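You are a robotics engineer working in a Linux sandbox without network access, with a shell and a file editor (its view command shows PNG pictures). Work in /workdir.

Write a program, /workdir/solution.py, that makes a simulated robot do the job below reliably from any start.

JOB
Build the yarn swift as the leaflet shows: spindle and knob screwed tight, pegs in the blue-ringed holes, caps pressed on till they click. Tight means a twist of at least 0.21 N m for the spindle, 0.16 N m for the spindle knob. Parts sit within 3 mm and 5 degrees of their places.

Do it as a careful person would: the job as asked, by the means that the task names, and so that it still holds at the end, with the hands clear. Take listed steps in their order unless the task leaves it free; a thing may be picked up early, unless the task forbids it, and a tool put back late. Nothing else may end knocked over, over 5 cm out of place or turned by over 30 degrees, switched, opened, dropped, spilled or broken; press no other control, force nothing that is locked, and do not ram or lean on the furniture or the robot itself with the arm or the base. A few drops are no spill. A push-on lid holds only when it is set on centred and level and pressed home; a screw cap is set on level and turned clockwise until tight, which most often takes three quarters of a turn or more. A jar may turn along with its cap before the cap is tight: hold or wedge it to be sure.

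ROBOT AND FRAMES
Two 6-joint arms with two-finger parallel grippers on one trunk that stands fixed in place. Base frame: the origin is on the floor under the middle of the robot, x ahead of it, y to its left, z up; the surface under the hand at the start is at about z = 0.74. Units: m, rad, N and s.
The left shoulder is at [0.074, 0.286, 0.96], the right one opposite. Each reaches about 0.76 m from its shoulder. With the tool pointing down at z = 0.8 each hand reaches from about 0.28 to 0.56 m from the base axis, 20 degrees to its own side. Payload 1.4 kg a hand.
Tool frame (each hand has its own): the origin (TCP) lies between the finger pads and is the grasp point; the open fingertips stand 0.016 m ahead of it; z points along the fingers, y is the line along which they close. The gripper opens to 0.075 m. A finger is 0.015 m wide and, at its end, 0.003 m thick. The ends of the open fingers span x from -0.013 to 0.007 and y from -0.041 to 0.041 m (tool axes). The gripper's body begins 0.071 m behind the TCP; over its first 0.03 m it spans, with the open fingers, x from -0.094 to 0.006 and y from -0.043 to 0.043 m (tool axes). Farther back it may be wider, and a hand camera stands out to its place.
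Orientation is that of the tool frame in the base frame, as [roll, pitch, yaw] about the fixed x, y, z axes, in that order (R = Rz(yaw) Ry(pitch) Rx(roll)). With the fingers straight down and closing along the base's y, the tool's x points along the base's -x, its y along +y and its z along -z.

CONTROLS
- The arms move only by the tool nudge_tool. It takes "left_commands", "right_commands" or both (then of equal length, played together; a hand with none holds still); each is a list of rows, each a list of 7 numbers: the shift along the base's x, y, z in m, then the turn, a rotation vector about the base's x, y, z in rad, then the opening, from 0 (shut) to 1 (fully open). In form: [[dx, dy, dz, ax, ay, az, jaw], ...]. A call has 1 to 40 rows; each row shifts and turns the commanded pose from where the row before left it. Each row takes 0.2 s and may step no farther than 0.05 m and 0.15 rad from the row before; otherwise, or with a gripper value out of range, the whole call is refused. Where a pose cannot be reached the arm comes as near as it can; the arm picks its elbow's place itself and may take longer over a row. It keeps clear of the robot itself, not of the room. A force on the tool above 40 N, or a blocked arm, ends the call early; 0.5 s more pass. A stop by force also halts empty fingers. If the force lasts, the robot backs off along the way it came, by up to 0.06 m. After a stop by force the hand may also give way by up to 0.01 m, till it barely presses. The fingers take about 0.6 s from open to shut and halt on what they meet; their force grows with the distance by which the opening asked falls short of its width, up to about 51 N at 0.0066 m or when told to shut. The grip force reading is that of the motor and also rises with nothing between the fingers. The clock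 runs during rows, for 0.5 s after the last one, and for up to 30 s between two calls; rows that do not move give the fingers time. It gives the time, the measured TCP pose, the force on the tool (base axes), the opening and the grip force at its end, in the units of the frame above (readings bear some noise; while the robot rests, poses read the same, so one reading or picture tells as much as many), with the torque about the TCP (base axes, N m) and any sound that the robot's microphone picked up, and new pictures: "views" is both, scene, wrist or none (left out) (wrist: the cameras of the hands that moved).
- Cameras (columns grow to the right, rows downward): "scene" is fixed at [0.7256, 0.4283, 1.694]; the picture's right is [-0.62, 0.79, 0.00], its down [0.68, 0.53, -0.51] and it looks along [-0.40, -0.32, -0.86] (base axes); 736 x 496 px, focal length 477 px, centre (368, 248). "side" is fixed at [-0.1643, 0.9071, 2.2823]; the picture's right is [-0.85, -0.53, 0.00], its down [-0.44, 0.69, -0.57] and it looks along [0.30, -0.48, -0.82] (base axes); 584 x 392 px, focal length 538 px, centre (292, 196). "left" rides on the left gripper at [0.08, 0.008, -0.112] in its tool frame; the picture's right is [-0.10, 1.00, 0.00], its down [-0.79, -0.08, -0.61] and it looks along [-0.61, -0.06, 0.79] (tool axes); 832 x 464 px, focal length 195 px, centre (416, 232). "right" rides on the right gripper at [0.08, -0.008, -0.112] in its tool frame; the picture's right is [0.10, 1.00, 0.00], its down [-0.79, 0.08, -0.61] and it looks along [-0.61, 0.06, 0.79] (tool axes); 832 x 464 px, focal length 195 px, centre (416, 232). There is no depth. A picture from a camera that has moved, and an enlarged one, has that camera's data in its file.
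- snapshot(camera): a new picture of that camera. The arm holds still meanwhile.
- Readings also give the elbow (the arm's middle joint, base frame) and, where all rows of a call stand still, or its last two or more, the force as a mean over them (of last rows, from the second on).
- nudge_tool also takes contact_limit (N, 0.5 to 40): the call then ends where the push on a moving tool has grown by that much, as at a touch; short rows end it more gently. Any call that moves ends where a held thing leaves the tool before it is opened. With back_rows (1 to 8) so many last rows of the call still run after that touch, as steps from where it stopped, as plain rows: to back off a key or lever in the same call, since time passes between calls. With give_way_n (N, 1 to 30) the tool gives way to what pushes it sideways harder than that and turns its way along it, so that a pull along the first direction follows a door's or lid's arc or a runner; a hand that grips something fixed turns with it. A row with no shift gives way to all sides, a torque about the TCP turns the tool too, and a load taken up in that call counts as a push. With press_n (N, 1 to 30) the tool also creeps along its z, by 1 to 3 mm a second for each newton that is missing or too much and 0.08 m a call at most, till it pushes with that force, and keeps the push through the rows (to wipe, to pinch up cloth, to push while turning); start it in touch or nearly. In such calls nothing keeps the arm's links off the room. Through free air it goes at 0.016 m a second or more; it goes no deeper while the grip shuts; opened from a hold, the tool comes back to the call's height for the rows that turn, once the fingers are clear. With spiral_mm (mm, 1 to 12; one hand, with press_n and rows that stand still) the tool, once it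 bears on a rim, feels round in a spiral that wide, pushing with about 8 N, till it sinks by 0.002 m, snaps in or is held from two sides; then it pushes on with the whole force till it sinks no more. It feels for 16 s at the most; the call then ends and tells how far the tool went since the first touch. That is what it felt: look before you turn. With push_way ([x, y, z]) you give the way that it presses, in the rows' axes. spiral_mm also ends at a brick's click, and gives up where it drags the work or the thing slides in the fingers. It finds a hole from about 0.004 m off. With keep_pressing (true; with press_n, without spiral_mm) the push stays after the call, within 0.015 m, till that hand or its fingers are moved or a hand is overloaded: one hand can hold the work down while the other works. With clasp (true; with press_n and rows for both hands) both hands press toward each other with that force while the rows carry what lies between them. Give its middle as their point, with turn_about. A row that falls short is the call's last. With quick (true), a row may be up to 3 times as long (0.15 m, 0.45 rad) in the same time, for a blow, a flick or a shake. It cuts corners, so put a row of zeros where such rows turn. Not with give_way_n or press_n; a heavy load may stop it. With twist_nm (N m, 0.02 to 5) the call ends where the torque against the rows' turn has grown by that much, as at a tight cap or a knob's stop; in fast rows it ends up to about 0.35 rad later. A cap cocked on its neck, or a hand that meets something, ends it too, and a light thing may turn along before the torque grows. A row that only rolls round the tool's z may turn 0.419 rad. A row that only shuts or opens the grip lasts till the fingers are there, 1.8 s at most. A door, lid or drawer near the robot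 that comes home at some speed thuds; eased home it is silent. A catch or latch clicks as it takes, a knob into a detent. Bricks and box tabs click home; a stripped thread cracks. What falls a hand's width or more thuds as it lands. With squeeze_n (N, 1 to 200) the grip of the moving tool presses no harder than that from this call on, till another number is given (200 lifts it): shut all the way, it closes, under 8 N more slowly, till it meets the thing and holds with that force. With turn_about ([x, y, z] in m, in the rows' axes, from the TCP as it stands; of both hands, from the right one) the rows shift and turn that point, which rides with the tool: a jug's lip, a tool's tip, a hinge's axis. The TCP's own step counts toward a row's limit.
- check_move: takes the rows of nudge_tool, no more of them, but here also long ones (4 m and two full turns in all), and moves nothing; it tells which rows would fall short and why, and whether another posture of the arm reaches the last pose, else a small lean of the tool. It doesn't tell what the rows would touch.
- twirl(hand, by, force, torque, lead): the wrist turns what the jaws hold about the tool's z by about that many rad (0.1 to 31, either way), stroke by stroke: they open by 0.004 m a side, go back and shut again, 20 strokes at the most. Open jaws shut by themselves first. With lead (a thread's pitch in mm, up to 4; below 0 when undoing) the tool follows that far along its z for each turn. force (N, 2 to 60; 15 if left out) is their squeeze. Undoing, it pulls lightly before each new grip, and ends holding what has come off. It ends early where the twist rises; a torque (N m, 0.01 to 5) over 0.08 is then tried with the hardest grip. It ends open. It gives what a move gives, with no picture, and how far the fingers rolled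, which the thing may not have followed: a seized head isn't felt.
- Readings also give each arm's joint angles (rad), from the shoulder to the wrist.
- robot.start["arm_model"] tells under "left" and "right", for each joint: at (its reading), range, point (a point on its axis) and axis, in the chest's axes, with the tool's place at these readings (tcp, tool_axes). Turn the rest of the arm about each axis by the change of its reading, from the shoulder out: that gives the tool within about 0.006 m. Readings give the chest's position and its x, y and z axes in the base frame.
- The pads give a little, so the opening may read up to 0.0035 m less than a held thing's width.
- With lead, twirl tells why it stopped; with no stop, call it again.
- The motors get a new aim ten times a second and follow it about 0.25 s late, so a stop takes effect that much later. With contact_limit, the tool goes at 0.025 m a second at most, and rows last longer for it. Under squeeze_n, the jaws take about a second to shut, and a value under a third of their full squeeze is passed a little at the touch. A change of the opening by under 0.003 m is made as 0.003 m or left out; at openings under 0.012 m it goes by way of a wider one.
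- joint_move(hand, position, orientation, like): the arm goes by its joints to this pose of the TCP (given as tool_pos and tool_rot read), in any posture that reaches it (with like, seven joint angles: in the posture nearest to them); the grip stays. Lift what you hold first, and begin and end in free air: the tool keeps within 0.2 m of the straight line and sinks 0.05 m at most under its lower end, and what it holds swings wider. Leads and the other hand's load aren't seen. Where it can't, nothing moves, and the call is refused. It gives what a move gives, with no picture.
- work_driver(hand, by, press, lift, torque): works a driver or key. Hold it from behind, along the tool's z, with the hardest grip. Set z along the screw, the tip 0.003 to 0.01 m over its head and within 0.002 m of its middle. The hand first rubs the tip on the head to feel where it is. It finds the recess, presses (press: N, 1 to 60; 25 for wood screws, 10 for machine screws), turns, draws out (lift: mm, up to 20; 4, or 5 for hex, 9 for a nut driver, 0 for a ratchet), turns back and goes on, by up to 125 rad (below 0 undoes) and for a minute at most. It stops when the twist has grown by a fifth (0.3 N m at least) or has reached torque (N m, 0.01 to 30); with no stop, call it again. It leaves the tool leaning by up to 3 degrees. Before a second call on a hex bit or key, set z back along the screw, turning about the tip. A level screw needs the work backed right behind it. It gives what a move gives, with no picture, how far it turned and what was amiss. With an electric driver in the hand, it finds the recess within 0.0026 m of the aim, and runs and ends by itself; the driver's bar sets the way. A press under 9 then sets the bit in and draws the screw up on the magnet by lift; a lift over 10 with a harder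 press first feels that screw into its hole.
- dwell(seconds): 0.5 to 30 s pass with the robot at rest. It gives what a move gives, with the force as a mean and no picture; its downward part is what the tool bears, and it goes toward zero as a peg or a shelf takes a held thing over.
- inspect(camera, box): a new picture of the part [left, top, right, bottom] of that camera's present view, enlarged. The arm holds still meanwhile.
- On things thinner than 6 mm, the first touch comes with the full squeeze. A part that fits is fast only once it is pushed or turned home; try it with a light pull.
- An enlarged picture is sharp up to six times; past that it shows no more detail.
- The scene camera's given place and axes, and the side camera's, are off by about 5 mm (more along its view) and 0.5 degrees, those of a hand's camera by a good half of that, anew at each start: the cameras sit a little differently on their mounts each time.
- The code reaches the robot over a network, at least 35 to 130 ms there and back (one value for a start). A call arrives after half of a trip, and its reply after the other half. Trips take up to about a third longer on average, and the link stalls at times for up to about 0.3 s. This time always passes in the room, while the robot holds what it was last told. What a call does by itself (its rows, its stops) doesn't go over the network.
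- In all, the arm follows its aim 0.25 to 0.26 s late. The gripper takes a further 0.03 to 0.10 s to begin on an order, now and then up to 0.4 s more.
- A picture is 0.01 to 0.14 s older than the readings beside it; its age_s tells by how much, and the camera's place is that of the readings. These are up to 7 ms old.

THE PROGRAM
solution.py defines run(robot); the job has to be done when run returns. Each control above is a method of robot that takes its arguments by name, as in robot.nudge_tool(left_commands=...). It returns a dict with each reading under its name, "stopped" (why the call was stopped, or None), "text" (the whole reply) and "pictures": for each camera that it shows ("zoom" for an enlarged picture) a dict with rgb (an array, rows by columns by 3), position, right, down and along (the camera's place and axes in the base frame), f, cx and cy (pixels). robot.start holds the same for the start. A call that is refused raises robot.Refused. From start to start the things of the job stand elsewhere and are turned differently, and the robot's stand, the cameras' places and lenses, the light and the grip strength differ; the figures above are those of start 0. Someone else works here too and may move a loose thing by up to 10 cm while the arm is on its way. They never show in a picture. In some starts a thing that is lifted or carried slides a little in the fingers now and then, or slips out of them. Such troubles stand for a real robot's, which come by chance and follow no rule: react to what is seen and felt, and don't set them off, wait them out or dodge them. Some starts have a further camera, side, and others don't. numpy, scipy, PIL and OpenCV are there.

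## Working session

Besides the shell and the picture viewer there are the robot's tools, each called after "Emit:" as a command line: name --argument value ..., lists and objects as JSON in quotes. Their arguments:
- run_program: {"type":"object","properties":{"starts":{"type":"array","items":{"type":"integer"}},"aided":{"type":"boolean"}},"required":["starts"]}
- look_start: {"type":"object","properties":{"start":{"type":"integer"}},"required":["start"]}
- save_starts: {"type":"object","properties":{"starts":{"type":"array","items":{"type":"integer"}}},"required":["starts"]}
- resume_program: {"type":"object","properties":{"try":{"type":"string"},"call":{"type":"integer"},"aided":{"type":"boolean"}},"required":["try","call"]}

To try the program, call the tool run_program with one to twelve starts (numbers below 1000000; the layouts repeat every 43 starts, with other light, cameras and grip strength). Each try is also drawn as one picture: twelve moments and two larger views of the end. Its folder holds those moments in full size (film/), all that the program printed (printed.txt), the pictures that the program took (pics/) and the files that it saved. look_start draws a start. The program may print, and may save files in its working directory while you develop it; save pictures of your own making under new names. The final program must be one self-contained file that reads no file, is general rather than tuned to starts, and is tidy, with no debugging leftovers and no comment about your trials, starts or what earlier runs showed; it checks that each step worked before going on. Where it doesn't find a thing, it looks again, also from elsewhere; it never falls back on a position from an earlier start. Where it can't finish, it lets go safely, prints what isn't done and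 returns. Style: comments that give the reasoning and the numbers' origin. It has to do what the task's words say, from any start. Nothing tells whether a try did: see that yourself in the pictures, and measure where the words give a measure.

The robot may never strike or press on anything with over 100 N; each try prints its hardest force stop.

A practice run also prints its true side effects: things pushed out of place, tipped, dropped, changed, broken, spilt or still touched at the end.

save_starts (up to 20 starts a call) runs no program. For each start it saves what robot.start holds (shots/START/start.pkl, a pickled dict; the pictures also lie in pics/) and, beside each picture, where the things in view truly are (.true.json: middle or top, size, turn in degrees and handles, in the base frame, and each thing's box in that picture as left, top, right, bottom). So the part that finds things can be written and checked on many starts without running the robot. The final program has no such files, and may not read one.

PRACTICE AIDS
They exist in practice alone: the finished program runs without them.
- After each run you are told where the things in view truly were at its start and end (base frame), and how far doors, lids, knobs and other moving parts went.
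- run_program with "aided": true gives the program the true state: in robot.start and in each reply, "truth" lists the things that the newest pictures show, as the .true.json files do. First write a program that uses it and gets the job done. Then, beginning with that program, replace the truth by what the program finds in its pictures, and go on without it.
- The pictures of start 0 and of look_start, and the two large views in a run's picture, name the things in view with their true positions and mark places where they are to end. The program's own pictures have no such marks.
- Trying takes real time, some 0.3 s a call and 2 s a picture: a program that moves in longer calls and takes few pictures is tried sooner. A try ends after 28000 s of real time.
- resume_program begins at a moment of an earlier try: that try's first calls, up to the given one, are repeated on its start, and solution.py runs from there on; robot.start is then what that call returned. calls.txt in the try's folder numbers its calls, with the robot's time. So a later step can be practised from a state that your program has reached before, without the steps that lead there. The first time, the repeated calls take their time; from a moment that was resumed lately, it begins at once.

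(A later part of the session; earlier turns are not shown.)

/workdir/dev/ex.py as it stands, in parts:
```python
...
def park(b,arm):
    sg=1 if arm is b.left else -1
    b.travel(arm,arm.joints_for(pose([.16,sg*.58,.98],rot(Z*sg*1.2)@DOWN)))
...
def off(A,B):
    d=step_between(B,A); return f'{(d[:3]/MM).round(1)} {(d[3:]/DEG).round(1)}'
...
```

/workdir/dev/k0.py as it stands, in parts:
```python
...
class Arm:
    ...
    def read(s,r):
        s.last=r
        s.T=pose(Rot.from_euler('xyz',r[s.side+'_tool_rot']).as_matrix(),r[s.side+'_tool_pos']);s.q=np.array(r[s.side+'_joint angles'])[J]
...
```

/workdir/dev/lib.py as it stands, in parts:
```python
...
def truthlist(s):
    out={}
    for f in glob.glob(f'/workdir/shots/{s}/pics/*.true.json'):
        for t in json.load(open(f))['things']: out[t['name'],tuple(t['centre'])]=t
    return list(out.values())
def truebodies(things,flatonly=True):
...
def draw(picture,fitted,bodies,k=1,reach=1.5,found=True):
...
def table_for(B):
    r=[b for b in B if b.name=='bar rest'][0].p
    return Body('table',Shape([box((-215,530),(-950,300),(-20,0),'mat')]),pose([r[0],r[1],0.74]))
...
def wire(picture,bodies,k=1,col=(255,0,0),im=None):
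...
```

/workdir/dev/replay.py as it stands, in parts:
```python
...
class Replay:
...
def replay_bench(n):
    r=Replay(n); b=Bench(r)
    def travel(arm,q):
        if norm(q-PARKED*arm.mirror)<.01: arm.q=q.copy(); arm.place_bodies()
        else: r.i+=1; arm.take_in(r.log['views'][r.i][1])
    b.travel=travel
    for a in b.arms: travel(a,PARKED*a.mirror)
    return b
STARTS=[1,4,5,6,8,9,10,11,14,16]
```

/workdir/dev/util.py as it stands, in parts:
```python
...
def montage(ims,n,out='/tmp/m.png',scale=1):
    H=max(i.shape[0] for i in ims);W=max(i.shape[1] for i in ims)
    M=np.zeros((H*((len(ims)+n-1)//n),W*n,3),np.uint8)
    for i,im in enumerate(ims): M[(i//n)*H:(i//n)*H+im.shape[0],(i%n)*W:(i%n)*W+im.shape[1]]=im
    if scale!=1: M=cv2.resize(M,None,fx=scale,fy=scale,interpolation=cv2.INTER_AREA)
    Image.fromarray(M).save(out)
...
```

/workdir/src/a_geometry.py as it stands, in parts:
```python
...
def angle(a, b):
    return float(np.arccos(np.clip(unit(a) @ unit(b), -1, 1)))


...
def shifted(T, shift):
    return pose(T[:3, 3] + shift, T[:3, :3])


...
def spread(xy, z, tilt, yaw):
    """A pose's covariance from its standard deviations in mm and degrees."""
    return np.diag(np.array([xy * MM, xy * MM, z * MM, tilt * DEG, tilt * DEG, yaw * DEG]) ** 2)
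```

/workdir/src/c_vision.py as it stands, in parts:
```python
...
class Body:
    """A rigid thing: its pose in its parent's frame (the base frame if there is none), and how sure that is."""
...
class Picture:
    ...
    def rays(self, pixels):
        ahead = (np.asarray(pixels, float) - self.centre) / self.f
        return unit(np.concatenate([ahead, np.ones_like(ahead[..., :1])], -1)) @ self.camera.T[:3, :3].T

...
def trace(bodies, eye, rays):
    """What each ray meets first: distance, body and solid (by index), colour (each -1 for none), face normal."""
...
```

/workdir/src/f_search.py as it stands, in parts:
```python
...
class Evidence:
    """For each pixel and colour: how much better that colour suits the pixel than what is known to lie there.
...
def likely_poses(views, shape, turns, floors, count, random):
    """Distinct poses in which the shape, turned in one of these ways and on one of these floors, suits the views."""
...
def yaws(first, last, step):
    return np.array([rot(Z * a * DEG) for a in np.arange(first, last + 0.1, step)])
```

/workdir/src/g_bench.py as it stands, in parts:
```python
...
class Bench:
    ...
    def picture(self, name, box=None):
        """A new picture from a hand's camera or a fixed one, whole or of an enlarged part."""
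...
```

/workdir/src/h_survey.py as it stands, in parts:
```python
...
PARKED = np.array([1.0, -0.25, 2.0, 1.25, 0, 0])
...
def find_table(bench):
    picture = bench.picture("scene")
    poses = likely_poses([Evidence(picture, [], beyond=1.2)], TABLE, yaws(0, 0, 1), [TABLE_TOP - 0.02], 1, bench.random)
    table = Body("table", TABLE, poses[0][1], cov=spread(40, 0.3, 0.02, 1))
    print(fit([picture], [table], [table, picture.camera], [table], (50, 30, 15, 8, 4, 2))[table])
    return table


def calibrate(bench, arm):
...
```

```bash
cd /workdir; cat src/e_arm.py src/f_search.py
```

```text
# ---------------------------------------------------------------- an arm, and where it truly is

# The ways in which an arm differs from its readings, as slices of one error vector: each joint's
# zero, the pose of the arm's foot, the camera on its mount, each joint's backlash, and what is left
# over at one resting place. A Kalman filter learns them from every picture of the hand's camera.
ZEROS, FOOT, MOUNT, BACKLASH, PASSING = (slice(i, i + 6) for i in range(0, 30, 6))
ERROR_SPREAD = np.r_[np.array([1.5, 1.5, 1.5, 3, 2, 3]) * DEG, [10 * MM] * 3, [1 * DEG] * 3,
                     [1.5 * MM] * 3, [0.3 * DEG] * 3, [0.1 * DEG] * 6, [0.07 * DEG] * 6]
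# Each joint is a spring (N m / rad) with dry friction, which stops it this far short of its aim.
# Both follow from how far the readings trail the command, in free air and against the table.
STIFFNESS = np.array([80, 80, 80, 10, 10, 10])
FRICTION = np.array([0.18, 0.5, 0.38, 0.32, 0.4, 0.28]) * DEG
FULL_OPENING = 0.075


class Arm:
    def __init__(self, robot, side):
        self.robot, self.side = robot, side
        start = robot.start
        self.chest = pose(start["chest position"], np.array(start["chest axes"]).T)
        self.foot = self.chest @ pose([0.06, 0.3 if side == "left" else -0.3, 0])
        self.mirror = np.ones(6) if side == "left" else np.array([-1, 1, 1, 1, -1, -1])
        self.error, self.doubt = np.zeros(30), np.diag(ERROR_SPREAD ** 2)
        self.q = self.read_joints(start)
        self.mount = inv(self.foot @ forward(self.q)) @ camera_pose(start["pictures"][side])
        self.aim, self.way, self.opening = self.q.copy(), np.zeros(6), FULL_OPENING
        self.camera = Body(side + " camera")
        self.hand = Body(side + " hand", parent=self.camera)
        self.held, self.moves_in_step = None, 2
        self.take_in(start)

    # ---- readings

    def read_joints(self, reply):
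        turn = Rotation.from_euler("xyz", reply[self.side + "_tool_rot"]).as_matrix()
        return inverse(inv(self.foot) @ pose(reply[self.side + "_tool_pos"], turn))

    def take_in(self, reply):
        q = self.read_joints(reply)
        moved, self.q, self.reply = q - self.q, q, reply
        self.way = np.clip(self.way + moved / (0.15 * DEG), -1, 1)
        keep = np.ones(30)
        keep[PASSING] = np.exp(-np.abs(moved) / (1.5 * DEG))
        self.error *= keep
        self.doubt = self.doubt * np.outer(keep, keep) + np.diag((1 - keep ** 2) * ERROR_SPREAD ** 2)
        self.doubt[ZEROS, ZEROS] += np.eye(6) * (0.05 * DEG) ** 2 * norm(moved)
        self.width = reply[self.side + "_grip_width"]
        self.hand.shape = hand_shape(round(self.width / MM))
        self.place_bodies()

    def true_tcp(self, q, error=None):
        error = self.error if error is None else error
        return stepped(self.foot, error[FOOT]) @ forward(q + error[ZEROS] - error[BACKLASH] * self.way + error[PASSING])

    def true_camera(self, error):
        return self.true_tcp(self.q, error) @ stepped(self.mount, error[MOUNT])

    def place_bodies(self):
        T = self.true_camera(self.error)
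        self.rates = np.array([step_between(T, self.true_camera(self.error + 1e-5 * e)) for e in np.eye(30)]).T / 1e-5
        self.camera.put(T, self.rates @ self.doubt @ self.rates.T + spread(0.1, 0.1, 0.02, 0.02))
        self.hand.put(self.true_tcp(self.q))
        self.expected = T, self.camera.cov

    def learn(self):
        """Take over what a fit has made of the camera's pose."""
        T, cov = self.expected
        gain = self.doubt @ self.rates.T @ np.linalg.inv(cov)
        self.error = self.error + gain @ step_between(T, self.camera.T)
        self.doubt = self.doubt - gain @ (cov - self.camera.cov) @ gain.T
        self.place_bodies()

    def joints_for(self, T):
        """The readings at which the TCP is truly at T."""
        error = self.error
        return inverse(inv(stepped(self.foot, error[FOOT])) @ T) - error[ZEROS] + error[BACKLASH] * self.way - error[PASSING]

    @property
    def grasp(self):
        """The hand's pose in the frame of what it holds."""
        return inv(self.held.T) @ self.hand.T

    def outline(self, q, opening=None):
        """The hand, wrist, forearm and upper arm as bodies, at these readings."""
        hand = Body("hand", hand_shape(round((self.width if opening is None else opening) / MM)), self.true_tcp(q))
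        joints = apply(stepped(self.foot, self.error[FOOT]), skeleton(q + self.error[ZEROS]))
        links = [Body("link", shape, pose(a, swing(Z, b - a))) for shape, a, b in zip(LINK_SHAPES, joints, joints[1:])]
        return [hand, *links[::-1]]

    # ---- moving

    def spring(self, q, force, point, torque=np.zeros(3)):
        """How far the aim must lie past q to exert this force, at this point of the tool frame, and torque."""
        T = forward(q) @ pose(point)
        rates = np.array([step_between(T, forward(q + 1e-5 * e) @ pose(point)) for e in np.eye(6)]) / 1e-5
        return rates @ np.r_[force, torque] / STIFFNESS

    def sag(self, q):
        if self.held is None:
            return np.zeros(6)
        return self.spring(q, Z * self.held.shape.weight, apply(inv(self.grasp), self.held.shape.middle))

    def rows(self, aims):
        """The rows that take the commanded pose through these joint angles."""
        poses = [self.foot @ forward(q) for q in [self.aim, *aims]]
        self.aim = aims[-1]
        return [[*map(float, step_between(a, b)), self.opening / FULL_OPENING] for a, b in zip(poses, poses[1:])]

    def send(self, rows, **options):
        for first in range(0, len(rows), 40):
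            self.take_in(self.robot.nudge_tool(**{self.side + "_commands": rows[first:first + 40]}, **options))
            if self.reply["stopped"]:
                self.lose_step()
                break
        return self.reply

    def lose_step(self):
        """The commanded pose is no longer known: take it to be where the arm rests, and correct that as it moves."""
        self.aim, self.moves_in_step = self.q + self.sag(self.q), 0

    def run(self, path, pace=1.0, **options):
        """Take the aim through a path of joint angles, in rows of up to 0.04 m and 0.13 rad at full pace."""
        aims = [self.aim]
        for q in path:
            start = aims[-1]
            poses = [forward(start + (q - start) * share) for share in np.linspace(0, 1, 7)]
            steps = [step_between(a, b) for a, b in zip(poses, poses[1:])]
            count = int(6 * max(max(norm(step[:3]) / 0.04, norm(step[3:]) / 0.13) for step in steps) / pace) + 1
            aims += [start + (q - start) * (i + 1) / count for i in range(count)]
        return self.send(self.rows(aims[1:]), **options)

    def steer(self, path, pace=1.0, **options):
        """Take the readings through a path in free air: each joint is aimed past its goal by its sag and friction."""
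        aims, last = [], self.q
        lag = np.clip(self.aim - self.q - self.sag(self.q), -FRICTION, FRICTION)
        for q in path:
            share = np.clip((q - last) / (0.15 * DEG), -1, 1)
            lag = lag + np.abs(share) * (np.sign(share) * FRICTION - lag)
            aims.append(q + self.sag(q) + lag)
            last = q
        if not self.run(aims, pace, **options)["stopped"]:
            self.moves_in_step += 1
            self.aim = self.aim + (self.q - last) * max(0.1, 1 / self.moves_in_step)

    def line(self, T, pace=0.5, **options):
        """Move the TCP straight to its true pose T."""
        step = step_between(self.hand.T, T)
        count = int(max(norm(step[:3]) / 0.02, norm(step[3:]) / 0.1)) + 1
        self.steer([self.joints_for(stepped(self.hand.T, step * (i + 1) / count)) for i in range(count)], pace, **options)

    def jaws(self, opening, **options):
        self.opening = float(np.clip(opening, 0, FULL_OPENING))
        self.send(self.rows([self.aim] * 2), **options)


# ---------------------------------------------------------------- finding things anywhere in a picture

TABLE_TOP = 0.74


class Evidence:
    """For each pixel and colour: how much better that colour suits the pixel than what is known to lie there.

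    Beyond the known things nothing counts, unless the cost of being unexplained there is given.
    """

    def __init__(self, picture, things, beyond=None):
        self.picture = picture
        size = picture.size // 2
        tones = tones_of(cv2.resize(picture.rgb[:size[1] * 2, :size[0] * 2], size, interpolation=cv2.INTER_AREA))
        pixels = np.stack(np.meshgrid(*map(np.arange, size)), -1).reshape(-1, 2) * 2 + 1
        depth, owner, _, known, _ = trace(things + picture.robot, picture.camera.p, picture.rays(pixels))
        depth, owner, known = (value.reshape(size[::-1]) for value in (depth, owner, known))

        # Exposure and colour cast differ from picture to picture; the mat and the grey plates tell them.
        leeway = np.c_[np.full(len(PALETTE), 0.22), 0.045 + 0.25 * np.abs(PALETTE[:, 1:])]
        presumed = np.where(owner < 0, COLOUR["mat"], known)
        offset = tones - PALETTE[presumed]
        plain = np.isin(presumed, [COLOUR["mat"], COLOUR["grey"]]) & (np.abs(offset / leeway[presumed])[..., 1:] < 1.5).all(-1)
        tones -= np.median(offset[plain], 0) if plain.sum() > 50 else np.median(offset[..., 0]) * X
        cost = np.stack([np.log1p(np.sum(((tones - colour) / room) ** 2, -1) / 3) for colour, room in zip(PALETTE, leeway)], -1)
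        standing = np.where(owner < 0, beyond or 0, np.take_along_axis(cost, known[..., None], -1)[..., 0].clip(max=2))
        self.gain = np.clip(standing[..., None] - cost, -1, 1).astype(np.float32)
        self.depth = np.where((owner >= len(things)) | ((owner < 0) & (beyond is None)), 0, depth)

    def at(self, points, colours):
        """The gain at these points, and whether they would be seen."""
        pixels = self.picture.project(points)
        column, row = np.moveaxis((pixels.clip(0, self.picture.size - 2) / 2).astype(int), -1, 0)
        seen = self.picture.holds(pixels, 0) & (
            np.linalg.norm(points - self.picture.camera.p, axis=-1) < self.depth[row, column] + 0.004)
        return self.gain[row, column, colours] * seen, seen


def support(views, points, colours):
    """How well the views bear out these colours at each row of points: 1 at best, less where little is seen."""
    gain, seen = np.sum([np.mean(view.at(points, colours), -1) for view in views], 0)
    return gain / (seen + 0.3)


def likely_poses(views, shape, turns, floors, count, random):
    """Distinct poses in which the shape, turned in one of these ways and on one of these floors, suits the views."""
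    points, colours = shape.filling
    points = points - shape.middle
    step = np.clip(np.sort(shape.high - shape.low)[1] / 3, 0.006, 0.06)
    grid = np.stack(np.meshgrid(np.arange(0.1, 1.0, step), np.arange(-0.8, 0.8, step)), -1).reshape(-1, 2)
    heights = -((shape.corners - shape.middle) @ turns.transpose(0, 2, 1))[..., 2].min(1)

    # Only places near the shape's main colour are worth trying in every turn.
    places = np.vstack([np.c_[grid, np.full(len(grid), floor)] for floor in floors])
    around = random.normal(0, shape.radius / 5, (12, 3)) * [1, 1, 0] + Z * heights.mean()
    promise = np.sum([view.at(places[:, None] + around, np.bincount(colours).argmax())[0].clip(0).sum(1) for view in views], 0)
    places = places[np.argsort(-promise)[:max(300, 600000 // (len(turns) * len(points)))]]
    middles = np.vstack([places + Z * height for height in heights])
    scores = np.concatenate([support(views, places[:, None] + Z * height + points @ turn.T, colours)
                             for turn, height in zip(turns, heights)])
    poses = []
    while len(poses) < count and scores.max() > 0:
        middle, turn = middles[scores.argmax()], turns[scores.argmax() // len(places)]
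        scores[np.linalg.norm(middles - middle, axis=1) < max(2 * step, shape.radius / 3)] = 0
        for size in (1, 0.6, 0.3):
            tries = middle + random.normal(0, step * size * 0.6, (60, 3)) * [1, 1, 0]
            spins = Rotation.from_rotvec(random.normal(0, size * 0.05 * (len(turns) > 1), (60, 1)) * Z).as_matrix() @ turn
            score = support(views, tries[:, None] + points @ spins.transpose(0, 2, 1), colours)
            top = np.argsort(-score)[:6]
            middle, turn = tries[top].mean(0), Rotation.from_matrix(spins[top]).mean().as_matrix()
        poses.append((score[top].mean(), pose(middle - turn @ shape.middle, turn)))
    return poses


def yaws(first, last, step):
    return np.array([rot(Z * a * DEG) for a in np.arange(first, last + 0.1, step)])
```

```bash
cd /workdir; cat src/g_bench.py src/h_survey.py; for f in dev/lib.py dev/util.py dev/ex.py dev/replay.py dev/mock.py /tmp/t.py; do echo "#### $f"; cat $f; done
```

```text
# ---------------------------------------------------------------- looking and moving about the table

def clearance(movers, obstacle, enough):
    """The least distance between the movers and an obstacle, up to enough."""
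    for mover in movers:
        if norm(mover.middle - obstacle.middle) - mover.shape.radius - obstacle.shape.radius < enough:
            T = inv(obstacle.T) @ mover.T
            enough = obstacle.shape.gap(apply(T, mover.shape.points), enough)
            enough = mover.shape.gap(apply(inv(T), obstacle.shape.points), enough) if enough > 0 else enough
    return enough


def room(movers, obstacles, enough):
    for obstacle in obstacles:
        enough = clearance(movers, obstacle, enough)
        if enough <= 0:
            break
    return enough


class Bench:
    """The arms and all that is known of the things on the table."""

    def __init__(self, robot):
        self.robot = robot
        self.left, self.right = self.arms = Arm(robot, "left"), Arm(robot, "right")
        self.stand = Body("stand", STAND, self.left.chest)
        self.cameras = {name: Body(name, T=camera_pose(data), cov=spread(6, 6, 0.6, 0.6))
                        for name, data in robot.start["pictures"].items()} | {arm.side: arm.camera for arm in self.arms}
        self.things = []
        self.random = np.random.default_rng(0)

    def other(self, arm):
        return self.left if arm is self.right else self.right

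    def picture(self, name, box=None):
        """A new picture from a hand's camera or a fixed one, whole or of an enlarged part."""
        if box is None:
            data = self.robot.snapshot(camera=name)["pictures"][name]
        else:
            data = self.robot.inspect(camera=name, box=box)["pictures"]["zoom"]
        robot = [self.stand]
        for arm in self.arms:
            robot += arm.outline(arm.q)[:3] if arm.side == name else arm.outline(arm.q)
            if arm.side == name:
                robot[-3].attach(arm.camera)
        return Picture(data, self.cameras[name], robot)

    def obstacles(self, arm, but=()):
        return [body for body in self.things if not any(body.rides_on(gone) for gone in (arm.camera, *but))] + [self.stand]

    def zoom(self, name, wide, points, margin):
        """An enlarged picture of the points and a margin (m) round them, or None if they are out of view."""
        pixels = wide.project(points)
        border = margin * wide.f / max(0.05, (np.mean(points, 0) - wide.camera.p) @ wide.camera.axis)
        low, high = pixels.min(0) - border, pixels.max(0) + border
        half = wide.size / 2 * np.clip(np.max((high - low) / wide.size), 1 / 6, 1)
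        centre = np.clip((low + high) / 2, half, wide.size - half)
        return self.picture(name, [int(v) for v in (*(centre - half), *(centre + half))]) if wide.holds((low + high) / 2) else None

    def look(self, arm, at=(), zoom=(), reaches=(6, 3, 1.5, 0.8)):
        """Measure the hand's true pose and these bodies' poses in one fit. Returns how well each thing matched."""
        pictures = [self.picture(arm.side)]
        pictures += filter(None, [self.zoom(arm.side, pictures[0], np.atleast_2d(points), 0.03) for points in zoom])
        matches = fit(pictures, self.things, [arm.camera, *at], self.things, reaches)
        arm.learn()
        self.pictures = pictures
        return matches

    def travel(self, arm, goal):
        """Bring the arm to these readings by a way that keeps it and its load 15 mm from all else."""
        obstacles = self.obstacles(arm) + self.other(arm).outline(self.other(arm).q)
        load = [(body.shape, inv(arm.hand.T) @ body.T) for body in self.things if body.rides_on(arm.camera)]
        levers = np.array([0.55, 0.55, 0.45, 0.3, 0.25, 0.25 if load else 0.13])

        def room_at(q, enough):
            movers = arm.outline(q)[:3]
            return room(movers + [Body("load", shape, movers[0].T @ T) for shape, T in load], obstacles, enough)

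        def raised(q, height):
            return np.clip(arm.joints_for(shifted(arm.true_tcp(q), Z * height)), LOWEST + 0.1, HIGHEST - 0.1)

        def detours():
            yield []
            for height in (0.03, 0.06, 0.1, 0.15):
                yield [raised(arm.q, height), raised(goal, height)]
            for _ in range(150):
                heights = self.random.uniform(0, 0.15, 3)
                between = arm.q + (goal - arm.q) * self.random.uniform(0, 1, 6) + self.random.normal(0, 0.2, 6)
                yield [raised(arm.q, heights[0]), raised(between, heights[1]), raised(goal, heights[2])]

        # Where the way begins or ends close to something, the margin grows with the distance from there.
        ends = [(q, room_at(q, 0.015) - 1 * MM) for q in (arm.q, goal)]
        for vias in detours():
            path = [arm.q, *vias, goal]
            steps = np.vstack([np.linspace(a, b, int(norm((b - a) * levers) / 0.015) + 2) for a, b in zip(path, path[1:])])
            margins = np.min([gap + 0.15 * np.linalg.norm((steps - q) * levers, axis=1) for q, gap in ends], 0).clip(max=0.015)
            if all(slack(q) > 0 for q in vias) and all(
                    room_at(steps[i], 0.016) >= margins[i] for i in self.random.permutation(len(steps))):
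                arm.steer(path[1:], 0.8 if load else 1.0)
                return
        raise Trouble(f"no free way for the {arm.side} arm")


# ---------------------------------------------------------------- the survey

# Readings of the left arm (the right one mirrors them): folded out of the way, and four views that
# cover its half of the table from 0.2 m above the pegs and turn every joint.
PARKED = np.array([1.0, -0.25, 2.0, 1.25, 0, 0])
VIEWS = np.array([[0.0, -0.25, 1.85, 1.2, 0, 0], [0.15, 0.3, 1.45, 1.2, 0.3, 1.5],
                  [-0.2, 0.25, 1.55, 1.25, -0.3, -1.5], [-0.8, 0.0, 1.75, 0.9, 0, 0.6]])


def find_table(bench):
    picture = bench.picture("scene")
    poses = likely_poses([Evidence(picture, [], beyond=1.2)], TABLE, yaws(0, 0, 1), [TABLE_TOP - 0.02], 1, bench.random)
    table = Body("table", TABLE, poses[0][1], cov=spread(40, 0.3, 0.02, 1))
    print(fit([picture], [table], [table, picture.camera], [table], (50, 30, 15, 8, 4, 2))[table])
    return table


def calibrate(bench, arm):
    stills = []
    for view in VIEWS:
        bench.travel(arm, view * arm.mirror)
        picture = bench.picture(arm.side)
        m = fit([picture], bench.things, [arm.camera], bench.things, (80, 50, 30, 15, 8, 4, 2) if not stills else (30, 15, 8, 4, 2))
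        print(arm.side, np.round(m[bench.things[0]], 2), off(arm.camera.T, arm.expected[0]), end=' | ')
        arm.learn()
        stills.append((arm.q, picture.keep()))
    for q, picture in stills:
        picture.camera.put(arm.true_tcp(q) @ stepped(arm.mount, arm.error[MOUNT]), spread(1.5, 1.5, 0.3, 0.3))
    return [picture for _, picture in stills]
#### dev/lib.py
import glob,sys,os,json,pickle,time
sys.path.insert(0,'/workdir/dev')
from util import montage,loadpic,planeview
for _f in sorted(glob.glob('/workdir/src/[a-y]_*.py')): exec(compile(open(_f).read(),_f,'exec'))
SH={'pale swift foot':PALE_FOOT,'dark swift foot':DARK_FOOT,'pale swift arm':PALE_ARM,'dark swift arm':DARK_ARM,'spindle':SPINDLE,'nylon bush':BUSH,'spindle knob':KNOB,'skein peg':PEG,'peg cap':CAP,'peg rack':RACK,'bar rest':REST}
def truthlist(s):
    out={}
    for f in glob.glob(f'/workdir/shots/{s}/pics/*.true.json'):
        for t in json.load(open(f))['things']: out[t['name'],tuple(t['centre'])]=t
    return list(out.values())
def truebodies(things,flatonly=True):
    B=[]
    for t in things:
        if t['name'] not in SH or (t['tilt']>1 and flatonly): continue
        yaw=(t['yaw']+(90 if t['name'] in('peg rack','bar rest') else 0))*DEG
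        B.append(Body(t['name'],SH[t['name']],flat([*t['centre'][:2],t['foot_top_z'][0]],yaw)))
    have={b.name:b for b in B}
    if 'peg rack' in have and 'bar rest' not in have: B.append(Body('bar rest',REST,shifted(have['peg rack'].T,[.04,.67,0])))
    if 'bar rest' in have and 'peg rack' not in have: B.append(Body('peg rack',RACK,shifted(have['bar rest'].T,[-.04,-.67,0])))
    return B
def draw(picture,fitted,bodies,k=1,reach=1.5,found=True):
    im=cv2.resize(picture.rgb.astype(np.uint8),None,fx=k,fy=k,interpolation=cv2.INTER_CUBIC)
    for b in fitted:
        e=Edges(picture,b,bodies)
        if not len(e.local): continue
        e.search(reach*MM); _,miss,_=e.misses()
        ok=(np.abs(miss)<0.5*MM+0.8/e.scale)&(e.weight>0.1)
        for p,o,c in zip(picture.project(apply(b.T,e.local)),ok,e.crease):
            cv2.circle(im,tuple(np.round((p*k-0.5)*16).astype(int)),18,((0,0,255) if c else (255,0,255)) if o else (255,0,0),-1,cv2.LINE_AA,4)
    return im
def table_for(B):
    r=[b for b in B if b.name=='bar rest'][0].p
    return Body('table',Shape([box((-215,530),(-950,300),(-20,0),'mat')]),pose([r[0],r[1],0.74]))
def coarse_cam(p,cam,bodies,hand,span=9,step=1.5):
    g=np.stack(np.meshgrid(np.arange(4,p.size[0],7.),np.arange(4,p.size[1],7.)),-1).reshape(-1,2)
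    rays=p.rays(g);d,o,_,c,_=trace(bodies+hand,p.camera.p,rays)
    k=(o>=0)&(o<len(bodies))
    Xw=p.camera.p+rays[k]*d[k,None];c=c[k]
    t=p.tones(cv2.GaussianBlur(p.rgb,(0,0),1.5))
    L=np.exp(-0.5*np.sum(((t[:,:,None,1:]-PALETTE[:5,1:])/0.1)**2,-1)).astype(np.float32)
    L=cv2.GaussianBlur(L[...,:4].copy(),(0,0),2.5);k=c<4;Xw=Xw[k];c=c[k]
    w=1/np.sqrt(np.bincount(c)[c]);T0=cam.T;best=(-1,None);a=np.arange(-span,span+.1,step)*DEG
    for r in itertools.product(a,a,a):
        cam.put(turned(T0,rot(r),T0[:3,3]));uv=p.project(Xw).astype(int).clip(0,p.size-1)
        s=L[uv[:,1],uv[:,0],c]@w
        if s>best[0]:best=(s,cam.T)
    cam.put(best[1])
def wire(picture,bodies,k=1,col=(255,0,0),im=None):
    if im is None: im=cv2.resize(picture.rgb.astype(np.uint8),None,fx=k,fy=k,interpolation=cv2.INTER_CUBIC)
    for b in bodies:
        eye=apply(inv(b.T),picture.camera.p)
        for so in b.shape.solids:
            f=so.height(eye)>0;a_,b_=f[so.face_a],f[so.face_b]
            for i in np.flatnonzero((a_!=b_)|(a_&so.sharp)):
                P=apply(b.T,[so.starts[i],so.ends[i]])
                if ((P-picture.camera.p)@picture.camera.axis).min()<0.01:continue
                u=np.round((picture.project(P)*k-0.5)*16).clip(-1e6,1e6).astype(int)
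                cv2.line(im,tuple(u[0]),tuple(u[1]),col,1,cv2.LINE_AA,4)
    return im
#### dev/util.py
import json,pickle,glob,numpy as np,cv2
from PIL import Image
def loadpic(path):
    d=json.load(open(path[:-4]+'.json'))
    for k in ('position','right','down','along'): d[k]=np.array(d[k],float)
    d['rgb']=np.array(Image.open(path).convert('RGB'))
    return d
def proj(p,X):
    X=np.asarray(X,float)-p['position']
    z=X@p['along']
    return np.stack([p['cx']+p['f']*(X@p['right'])/z,p['cy']+p['f']*(X@p['down'])/z],-1)
def ortho(p,z,x0,x1,y0,y1,res):
    xs=np.arange(x1,x0,-res);ys=np.arange(y1,y0,-res)
    X=np.stack(np.broadcast_arrays(xs[:,None],ys[None,:],z),-1)
    uv=(proj(p,X)-0.5).astype(np.float32)
    return cv2.remap(p['rgb'],uv[...,0],uv[...,1],cv2.INTER_LINEAR)
def montage(ims,n,out='/tmp/m.png',scale=1):
    H=max(i.shape[0] for i in ims);W=max(i.shape[1] for i in ims)
    M=np.zeros((H*((len(ims)+n-1)//n),W*n,3),np.uint8)
    for i,im in enumerate(ims): M[(i//n)*H:(i//n)*H+im.shape[0],(i%n)*W:(i%n)*W+im.shape[1]]=im
    if scale!=1: M=cv2.resize(M,None,fx=scale,fy=scale,interpolation=cv2.INTER_AREA)
    Image.fromarray(M).save(out)
def planeview(p,o,a,b,ha,hb,res=0.0001,grid=0.005):
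    o,a,b=map(lambda v:np.array(v,float),(o,a,b))
    us=np.arange(-ha,ha,res);vs=np.arange(-hb,hb,res)
    X=o+us[None,:,None]*a+vs[:,None,None]*b
    uv=(proj(p,X)-0.5).astype(np.float32)
    im=cv2.remap(p['rgb'],uv[...,0],uv[...,1],cv2.INTER_CUBIC)
    for k in range(-100,100):
        i=int(round((k*grid+ha)/res)); j=int(round((k*grid+hb)/res))
        c=(255,0,0) if k==0 else (255,0,255) if k%2==0 else (0,0,255)
        if 0<=i<im.shape[1]: im[::6,i]=c
        if 0<=j<im.shape[0]: im[j,::6]=c
    return im
#### dev/ex.py
from lib import *
np.set_printoptions(precision=2,suppress=True,linewidth=170)
def truth_bench(robot):
    s=int(os.getcwd().split('start')[-1].split('_')[0])%43
    b=Bench(robot); B=truebodies(truthlist(s)); rest=[t for t in B if t.name=='bar rest'][0]
    b.table=Body('table',Shape([box((-226.5,546),(-961.5,291),(-20,0),'mat'),box((-238.5,558),(-973.5,303),(-20,-0.3),'pale')]),pose([*rest.p[:2],0.74]))
    b.things=B+[b.table]; b.by={t.name:t for t in B}; b.centre=rest.p-[0.005,.335,0]
    for t in B: t.cov=spread(1,.3,.2,.5)
    return b
def park(b,arm):
    sg=1 if arm is b.left else -1
    b.travel(arm,arm.joints_for(pose([.16,sg*.58,.98],rot(Z*sg*1.2)@DOWN)))
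def calibrate(b,arm,n=4):
    sg=1 if arm is b.left else -1
    for i,(yaw,g,x,dx,dy) in enumerate([(0,0,0,0,.15),(1.3,-.3,.3,0,.25),(-1.3,0,-.3,-.04,.1),(0.3,-.5,0,.03,.3)][:n]):
        T=pose([.33+dx,b.centre[1]+sg*dy,.96],rot(Z*yaw)@rot(Y*g)@rot(X*x)@DOWN)
        az=arm.joints_for(T)[0]; T=pose(T[:3,3],rot(Z*az)@T[:3,:3])
        b.travel(arm,np.clip(arm.joints_for(T),LOWEST+.1,HIGHEST-.1))
        p=arm.picture()
        if i==0: coarse_cam(p,arm.camera,b.things,[arm.hand]); arm.camera.cov=spread(20,20,4,4)
        m=fit([p],b.things,[arm.camera],b.scenery(),(25,12,6,3,1.5) if i==0 else (12,6,3,1.5))
        if i==0: arm.camera.cov=np.linalg.inv(np.linalg.inv(arm.camera.cov)+np.linalg.inv(arm.expected[1]))
        arm.learn()
def off(A,B):
    d=step_between(B,A); return f'{(d[:3]/MM).round(1)} {(d[3:]/DEG).round(1)}'
def show(b,bodies,name):
    ims=[draw(p,bodies,b.scenery() if False else b.things+[a.hand for a in b.arms]) for p in b.pictures]
    montage(ims,2,out=name+'.png')
def save_state(b,name):
    r=b.robot; b.robot=None
    for a in b.arms: a.robot=None; a.reply={k:v for k,v in a.reply.items() if k!='pictures'}
    pics=getattr(b,'pictures',None); b.pictures=None
    pickle.dump(b,open(name+'.pkl','wb')); b.robot=r; b.pictures=pics
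    for a in b.arms: a.robot=r
def load_state(robot,path):
    b=pickle.load(open(path,'rb')); b.robot=robot
    for a in b.arms: a.robot=robot
    for t in b.things:
        if t.name in SH: t.shape=SH[t.name]
    return b
_ti=Arm.take_in
def _take(s,r):
    _ti(s,r)
    extra=[l for l in r['text'].split('\n')[1:] if not l.startswith(('left_','right_','chest ','clock')) and 'joints allow' not in l and l.strip()]
    if r.get('stopped') or extra: print('   !',round(r['clock']),r.get('stopped'),'|'.join(extra)[:300])
Arm.take_in=_take
#### dev/replay.py
from ex import *
import lib; lib.off=off
class Replay:
    def __init__(s,n):
        s.log=pickle.load(open(f'/workdir/runs/012_start{n}/log.pkl','rb')); s.start=s.log['start']; s.i=-1
    def snapshot(s,camera): return {'pictures':{camera:s.log['scene'] if camera=='scene' else s.log['views'][s.i][2]}}
def replay_bench(n):
    r=Replay(n); b=Bench(r)
    def travel(arm,q):
        if norm(q-PARKED*arm.mirror)<.01: arm.q=q.copy(); arm.place_bodies()
        else: r.i+=1; arm.take_in(r.log['views'][r.i][1])
    b.travel=travel
    for a in b.arms: travel(a,PARKED*a.mirror)
    return b
STARTS=[1,4,5,6,8,9,10,11,14,16]
#### dev/mock.py
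"""Kinematics-only stand-in for the robot: catches crashes without a simulator run."""
import sys,os,runpy; sys.path.insert(0,'/workdir/dev')
from lib import *
class Mock:
    class Refused(Exception): pass
    def __init__(s,n):
        s.start=pickle.load(open(f'/workdir/shots/{n}/start.pkl','rb')); s.r={k:v for k,v in s.start.items() if k!='pictures'}; s.calls=0; s.pics=0; s.r['stopped']=None
    def nudge_tool(s,**k):
        s.calls+=1; s.r=dict(s.r)
        for side in('left','right'):
            rows=k.get(side+'_commands')
            if rows is None: continue
            s.r['clock']+=.2*len(rows)
            assert 1<=len(rows)<=40
            T=pose(s.r[side+'_tool_pos'],Rotation.from_euler('xyz',s.r[side+'_tool_rot']).as_matrix())
            for r in rows:
                assert norm(r[:3])<=.05 and norm(r[3:6])<=.15 and 0<=r[6]<=1,r
                T=stepped(T,np.array(r[:6]))
            s.r[side+'_tool_pos']=list(T[:3,3]); s.r[side+'_tool_rot']=list(Rotation.from_matrix(T[:3,:3]).as_euler('xyz')); s.r[side+'_grip_width']=max(r[6]*.075,.03)
        s.r['clock']+=.6
        return s.r
    def twirl(s,**k): return s.r
    def dwell(s,**k): return s.r
    def blank(s,c):
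        s.pics+=1; p=dict(s.start['pictures'][c]); p['rgb']=np.full_like(p['rgb'],100); return p
    def snapshot(s,camera): return {'pictures':{camera:s.blank(camera)}}
    def inspect(s,camera,box): return {'pictures':{'zoom':s.blank(camera)}}
if __name__=='__main__':
    n=int(sys.argv[1]); d=f'/tmp/mock_start{n}'; os.makedirs(d,exist_ok=True); os.chdir(d)
    m=Mock(n); t=time.time(); runpy.run_path('/workdir/solution.py')['run'](m); print('calls',m.calls,'pics',m.pics,'clock',m.r['clock'],'cpu',time.time()-t)
#### /tmp/t.py
import sys; sys.path.insert(0,'/workdir/dev')
from replay import *
ims=[]
for s in STARTS:
    b=replay_bench(s); TB={t.name:t for t in truebodies(truthlist(s))}
    t=find_table(b); b.things.append(t); print(s,(t.p-TB['bar rest'].p)*1000,off(b.cameras['scene'].T,camera_pose(b.robot.start['pictures']['scene'])))
    P=[]
    for a in b.arms: P+=calibrate(b,a); b.travel(a,PARKED*a.mirror); print()
    ims+=[wire(p,[t]) for p in P[::4]]
    if s==5: break
montage(ims,3,scale=.6)
```

```bash
cd /workdir; python - <<'E'
import re
s=open('dev/ex.py').read()
a=s.index('def park(');b=s.index('def off(')
s=s[:a]+s[b:]
a=s.index('def truth_bench');b=s.index('def off(')
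s=s[:a]+s[b:]
s=s.replace("draw(p,bodies,b.scenery() if False else b.things+[a.hand for a in b.arms])","draw(p,bodies,b.things)")
open('dev/ex.py','w').write(s)
s=open('dev/lib.py').read()
a=s.index('def table_for(');b=s.index('def wire(')
s=s[:a]+s[b:]
open('dev/lib.py','w').write(s)
E
nproc; free -g; rm -f /tmp/m.png; time python /tmp/t.py
```

```text
2
               total        used        free      shared  buff/cache   available
Mem:               3           0           3           0           0           3
Swap:              0           0           0
(np.float64(0.9707602339181286), 171)
1 [ 149.34 -339.38   -0.  ] [-0.1 -0.6  0.5] [-0.2 -0.3  0.1]
left [  0.97 150.  ] [-12.   -3.3  -4.2] [-1.1 -1.9  1. ] | left [ 0.83 78.  ] [ 0.3  0.  -1.5] [-0.1  0.3 -0.2] | left [ 0.69 99.  ] [-1.2 -3.5 -1.6] [0.2 0.3 0.1] | left [ 0.55 86.  ] [ 1.5  0.6 -0.3] [0.3 0.1 0. ] | 
right [  0.99 133.  ] [-18.3  -2.9  -2. ] [ 0.2 -1.8 -0.6] | right [ 0.83 78.  ] [ 0.4 -1.2 -2.4] [-0.2  0.3 -0. ] | right [ 0.84 99.  ] [ 2.1  2.8 -1.5] [-0.1  0.4 -0.2] | right [ 0.57 69.  ] [-0.1 -0.3  0.3] [ 0.  -0.  -0.2] | 
(np.float64(0.9757575757575757), 165)
4 [ 150.08 -335.59   -0.02] [0.3 0.  8. ] [ 0.1  0.4 -0. ]
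left [  0.96 103.  ] [-13.4   2.5  -1. ] [ 2.5 -2.8 -2.3] | left [ 0.88 75.  ] [ 0.9 -2.4 -2.7] [ 0.3  0.7 -0.3] | left [ 0.88 99.  ] [-0.2 -0.7 -2. ] [ 0.1  0.6 -0. ] | left [ 0.53 78.  ] [ 2.3 -1.5  2.4] [-0.1 -0.6  0.2] | 
right [  0.97 112.  ] [-14.3   3.3  -2.6] [ 0.3 -3.5 -2.2] | right [ 0.76 80.  ] [ 0.3 -0.8 -4.1] [0.4 0.9 0.3] | right [  0.74 101.  ] [-0.7  1.3 -2.1] [-0.2  0.6 -0.1] | right [  0.59 104.  ] [-3.1 -0.6 -0.1] [-0.5 -0.4 -0.2] | 
(np.float64(0.8771929824561403), 228)
5 [ 163.4  -329.46    0.  ] [ 0.2  0.1 -1.1] [ 0.   0.5 -0.1]
left [  0.96 132.  ] [-0.5 -2.4 -0. ] [-0.7 -1.   0.4] | left [ 0.75 79.  ] [ 0.5  5.3 -3. ] [-0.4 -0.1 -0.2] | left [ 0.59 98.  ] [ 0.9  3.5 -2. ] [-0.1  0.4  0.2] | left [  0.61 112.  ] [0.1 0.8 0.2] [ 0.1 -0.1  0.1] | 
right [ 0.92 87.  ] [ 4.9 -0.9 -3.8] [-1.  -3.8  0.4] | right [ 0.81 79.  ] [-0.2  2.9 -0.1] [0.2 0.6 0.2] | right [  0.86 100.  ] [-3.6  1.6 -0.8] [-0.1  0.6 -0.1] | right [ 0.68 78.  ] [ 0.1 -0.1  0.2] [-0.1 -0.  -0.1] | 
real	0m2.838s
user	0m3.052s
sys	0m0.234s
```

View /tmp/m.png

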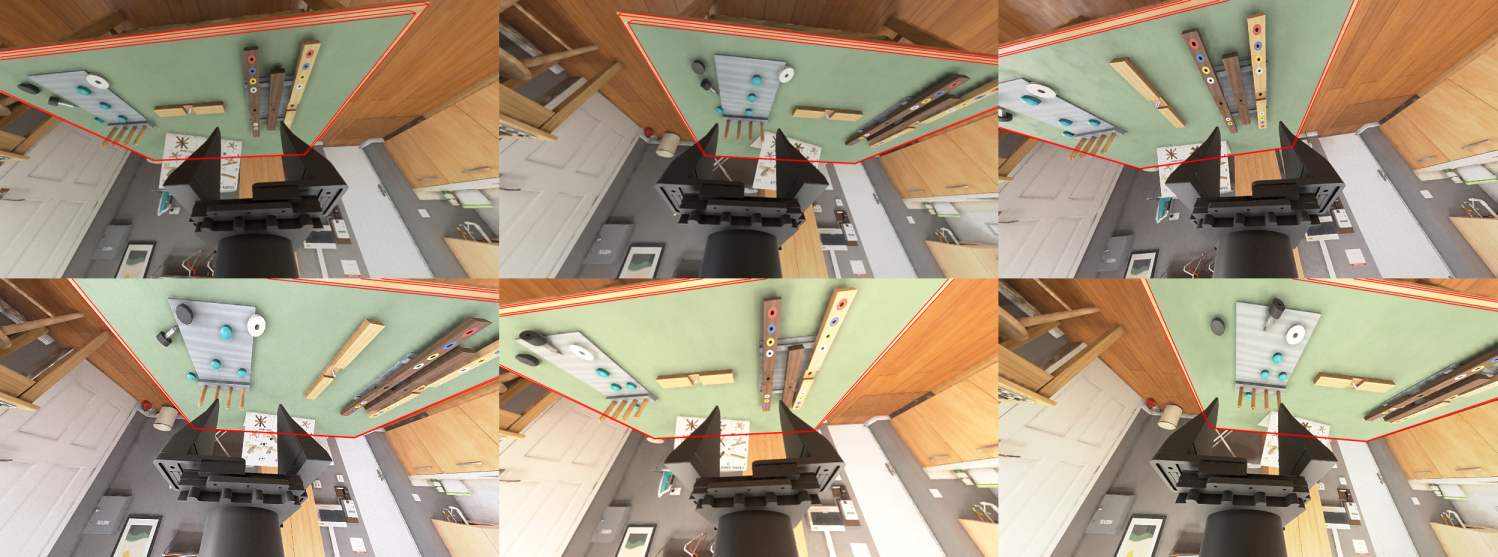

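```bash
cd /workdir; python - <<'E'
s=open('src/h_survey.py').read()
s=s.replace("""    print(fit([picture], [table], [table, picture.camera], [table], (50, 30, 15, 8, 4, 2))[table])
""","""    fit([picture], [table], [table, picture.camera], [table], (50, 30, 15, 8, 4, 2))
""").replace("""        m = fit([picture]""","""        fit([picture]""").replace("""        print(arm.side, np.round(m[bench.things[0]], 2), off(arm.camera.T, arm.expected[0]), end=' | ')
""","")
open('src/h_survey.py','w').write(s)
E
cat > /tmp/t.py <<'E'
import sys; sys.path.insert(0,'/workdir/dev')
from replay import *
ims=[]
for s in STARTS:
    t0=time.time()
    b=replay_bench(s); TL=truthlist(s); TB={t.name:t for t in truebodies(TL)}
    t=find_table(b); b.things.append(t); sh=t.p-TB['bar rest'].p-[.16,-.335,0]
    P=[]
    for a in b.arms: P+=calibrate(b,a); b.travel(a,PARKED*a.mirror)
    print('start',s,sh*1000,time.time()-t0)
    for name,shape,turns,floors in [('peg rack',RACK,yaws(-10,10,5),[.74]),('leaflet',LEAFLET,yaws(-30,30,6),[.74]),('pale swift arm',PALE_ARM,yaws(0,175,5),[.74,.756]),('dark swift arm',DARK_ARM,yaws(0,175,5),[.74,.756]),('dark swift foot',DARK_FOOT,yaws(0,175,5),[.74,.756]),('pale swift foot',PALE_FOOT,yaws(0,175,5),[.74]),('bar rest',REST,yaws(-10,10,5),[.74])]:
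        t0=time.time()
        V=[Evidence(p,b.things,1.0 if shape is LEAFLET else None) for p in P]; t1=time.time()
        C=likely_poses(V,shape,turns,floors,3,b.random); t2=time.time()
        out=[]
        for sc,T in C:
            body=Body(name,shape,T,cov=spread(15,8 if len(floors)>1 else .5,8 if len(floors)>1 else .1,4))
            m=fit(P,[body],[body],b.things+[body],(20,12,6,3))[body]
            out.append((sc,m,body))
        best=max(out,key=lambda o:o[0]*o[1][0])[2]; b.things.append(best)
        tr=[x for x in TL if x['name']==name]
        print('  ',name,[f'{o[0]:.2f}/{o[1][0]:.2f}' for o in out],(best.middle-sh-tr[0]['centre'])*1000 if tr else '',f'tilt {angle(best.axis,Z)/DEG:.0f}',tr and tr[0]['tilt'],f'{t1-t0:.1f} {t2-t1:.1f} {time.time()-t2:.1f}')
    ims+=[wire(P[1],b.things[1:]),wire(P[5],b.things[1:])]
    if s==6: break
montage(ims,2,scale=.8)
E
rm -f /tmp/m.png; time python /tmp/t.py
```

```text
start 1 [-10.66  -4.38  -0.  ] 0.7437160015106201
   peg rack ['0.56/0.71', '0.48/0.38', '0.38/0.10'] [-1.27 -1.25  0.13] tilt 0 0 1.5 0.7 0.4
   leaflet ['0.72/0.63', '0.69/0.28', '0.56/0.14']  tilt 0 [] 1.5 1.9 0.3
   pale swift arm ['0.80/0.59', '0.76/0.35', '0.66/0.23'] [ 0.34  1.84 -0.18] tilt 3 0 1.4 4.2 0.5
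   dark swift arm ['0.77/0.61', '0.67/0.14', '0.68/0.36'] [ 0.28  0.48 -1.25] tilt 1 0 1.4 4.0 0.6
   dark swift foot ['0.85/0.55', '0.69/0.20', '0.68/0.16'] [0.18 0.86 4.54] tilt 15 0 1.5 3.2 0.3
   pale swift foot ['0.86/0.88', '0.66/0.60', '0.67/0.53'] [ 0.74 -1.14  0.15] tilt 0 0 1.6 2.8 0.4
   bar rest ['0.16/0.84']  tilt 0 [] 1.7 0.6 0.1
start 4 [-9.92 -0.59 -0.02] 0.8138659000396729
   peg rack ['0.55/0.57', '0.50/0.31', '0.35/0.15']  tilt 0 [] 1.5 0.7 0.3
   leaflet ['0.67/0.23', '0.62/0.33', '0.63/0.15']  tilt 0 [] 1.7 1.8 0.3
   pale swift arm ['0.78/0.68', '0.72/0.35', '0.50/0.13'] [-0.34  1.45  0.44] tilt 4 0 1.4 3.9 0.6
   dark swift arm ['0.74/0.64', '0.67/0.14', '0.67/0.36'] [ 0.14  0.15 -1.43] tilt 0 0 1.3 3.8 0.5
   dark swift foot ['0.93/0.84', '0.72/0.19', '0.72/0.16'] [-0.1   0.91 -0.7 ] tilt 1 0 1.4 2.9 0.3
   pale swift foot ['0.88/0.62', '0.71/0.32', '0.48/0.24'] [-0.03  0.21 -0.5 ] tilt 0 0 1.3 2.7 0.3
   bar rest ['0.22/0.75', '0.21/0.31', '0.06/0.00'] [-0.17  0.2  -0.46] tilt 0 0 1.4 0.6 0.3
start 5 [3.4  5.54 0.  ] 0.6110289096832275
   peg rack ['0.55/0.16', '0.49/0.31', '0.51/0.15'] [-102.21   -2.95   -0.47] tilt 0 0 1.3 0.7 0.3
   leaflet ['0.50/0.00', '0.28/0.58', '0.39/0.00']  tilt 0 [] 1.3 1.7 0.2
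   pale swift arm ['0.56/0.25', '0.42/0.22', '0.29/0.10'] [ -3.46 -21.06  -1.16] tilt 1 0 1.3 3.7 0.4
   dark swift arm ['0.75/0.34', '0.74/0.68', '0.59/0.11'] [-1.79  2.37 -1.38] tilt 1 0 1.3 3.7 0.5
   dark swift foot ['0.77/0.73', '0.66/0.30', '0.72/0.32'] [-2.52  4.21 -0.83] tilt 5 0 1.4 2.7 0.3
   pale swift foot ['0.33/0.06', '0.18/0.81', '0.31/0.02'] [ 0.27 -0.12 -0.16] tilt 0 0 1.3 2.6 0.3
   bar rest ['0.34/0.36', '0.08/0.26', '0.20/0.58']  tilt 0 [] 1.3 0.6 0.3
start 6 [ 9.7   1.82 -0.02] 0.5375101566314697
   peg rack ['0.56/0.18', '0.56/0.36', '0.34/0.09']  tilt 0 [] 1.2 0.6 0.3
   leaflet ['0.71/0.67', '0.69/0.19', '0.63/0.13']  tilt 0 [] 1.2 1.6 0.3
   pale swift arm ['0.82/0.62', '0.65/0.30', '0.39/0.11'] [-4.02 -1.65  2.02] tilt 17 28 1.3 3.5 0.4
   dark swift arm ['0.75/0.63', '0.56/0.11', '0.36/0.34'] [-2.64  0.   -2.08] tilt 1 0 1.3 3.5 0.5
   dark swift foot ['0.88/0.85', '0.73/0.49', '0.69/0.53'] [-3.44  0.57 -2.1 ] tilt 2 0 1.3 2.5 0.3
   pale swift foot ['0.85/0.85', '0.64/0.57', '0.69/0.60'] [ 0.68 -1.56 -0.16] tilt 0 0 1.3 2.4 0.3
   bar rest ['0.38/0.82'] [-3.19 -0.11 -0.1 ] tilt 0 0 1.2 0.5 0.1
real	1m56.904s
user	2m29.712s
sys	0m0.691s
```

```bash
cd /workdir; cat > /tmp/t2.py <<'E'
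import sys; sys.path.insert(0,'/workdir/dev')
from replay import *
ims=[];allP={}
for s in STARTS:
    b=replay_bench(s); TL=truthlist(s); TB=truebodies(TL); D={t.name:t for t in TB}
    t=find_table(b); b.things.append(t); sh=t.p-D['bar rest'].p-[.16,-.335,0]
    P=[]
    for a in b.arms: P+=calibrate(b,a); b.travel(a,PARKED*a.mirror)
    for x in TB: x.put(shifted(x.T,sh))
    for k,pp in enumerate((P[:4],P[4:])):
        acc={}
        for p in pp:
            px=np.stack(np.meshgrid(np.arange(2,830,2),np.arange(2,462,2)),-1).reshape(-1,2)
            d,o,_,c,n=trace([t]+TB+p.robot,p.camera.p,p.rays(px+.5))
            rgb=p.rgb[px[:,1],px[:,0]]
            for name in ('mat','pale','dark','grey','teal','white'):
                m=(c==COLOUR[name])&(o<=len(TB))&(n[:,2]>.8)&((o>0)|(name=='mat'))
                if m.sum()>10: acc.setdefault(name,[]).append(rgb[m])
        print(s,'LR'[k],' '.join(f"{n}:{np.median(np.vstack(v),0).astype(int)}" for n,v in acc.items()))
    ims+=[P[1].rgb.astype(np.uint8),P[5].rgb.astype(np.uint8)]
montage(ims,4,scale=.55)
E
rm -f /tmp/m.png; time python /tmp/t2.py
```

```text
1 L mat:[152 170 138] pale:[219 193 137] dark:[133 108  88] grey:[123 125 122] teal:[ 96 168 166]
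1 R mat:[152 169 139] pale:[215 190 141] dark:[133 108  90] grey:[165 171 171] teal:[ 88 176 177]
4 L mat:[154 168 139] pale:[216 189 140] dark:[131 104  87] grey:[121 121 121] teal:[134 201 202]
4 R mat:[181 199 170] pale:[240 215 164] dark:[157 125 108] grey:[199 204 211] teal:[104 212 220]
5 L mat:[214 223 176] pale:[255 240 180] dark:[181 139 109] grey:[191 184 173] teal:[142 232 224] white:[255 255 253]
5 R mat:[200 215 169] pale:[250 232 178] dark:[182 145 115] grey:[213 214 204] teal:[119 220 211] white:[255 255 246]
6 L mat:[163 188 157] pale:[226 202 148] dark:[133 112  94] grey:[155 166 167] teal:[106 201 204] white:[237 241 237]
6 R mat:[163 183 159] pale:[226 198 153] dark:[148 122 108] grey:[177 185 195] teal:[ 90 189 200] white:[236 233 238]
8 L mat:[156 172 144] pale:[178 185 185] dark:[158 176 146] grey:[156 171 138] teal:[74 57 37]
8 R mat:[157 175 147] pale:[170 176 179] dark:[161 180 147] grey:[145  96  61] teal:[138  90  55] white:[133 121 104]
9 L mat:[142 155 129] pale:[205 173 126] dark:[114  90  75] grey:[138 138 139] teal:[101 178 181] white:[219 213 211]
9 R mat:[167 180 146] pale:[234 200 143] dark:[152 120  98] grey:[176 177 176] teal:[ 96 186 185] white:[232 224 216]
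10 L mat:[157 168 133] pale:[150 157 121] dark:[130 105  85] grey:[112 118  94] teal:[166 166 166]
10 R mat:[145 157 129] pale:[142 151 120] dark:[143 114  95] grey:[158 161 161] teal:[79 78 76]
11 L mat:[160 178 143] pale:[210 190 136] dark:[135 109  88] grey:[147 153 148] teal:[112 193 189] white:[233 233 225]
11 R mat:[147 164 133] pale:[205 186 136] dark:[137 112  93] grey:[162 169 167] teal:[ 86 176 175] white:[224 224 218]
14 L mat:[153 167 136] pale:[147 165 133] dark:[152 170 137] grey:[147 163 129] teal:[90 69 45]
14 R mat:[150 162 136] pale:[148 163 139] dark:[150 167 134] grey:[143 148 117] teal:[135  88  52] white:[113 103  90]
16 L mat:[145 166 142] pale:[143 164 139] dark:[146 168 143] grey:[143 154 129] teal:[73 66 60]
16 R mat:[163 185 160] pale:[169 191 168] dark:[166 189 162] grey:[154 109  71] teal:[152 100  62] white:[120  76  47]
real	0m16.093s
user	0m26.121s
sys	0m0.551s
```

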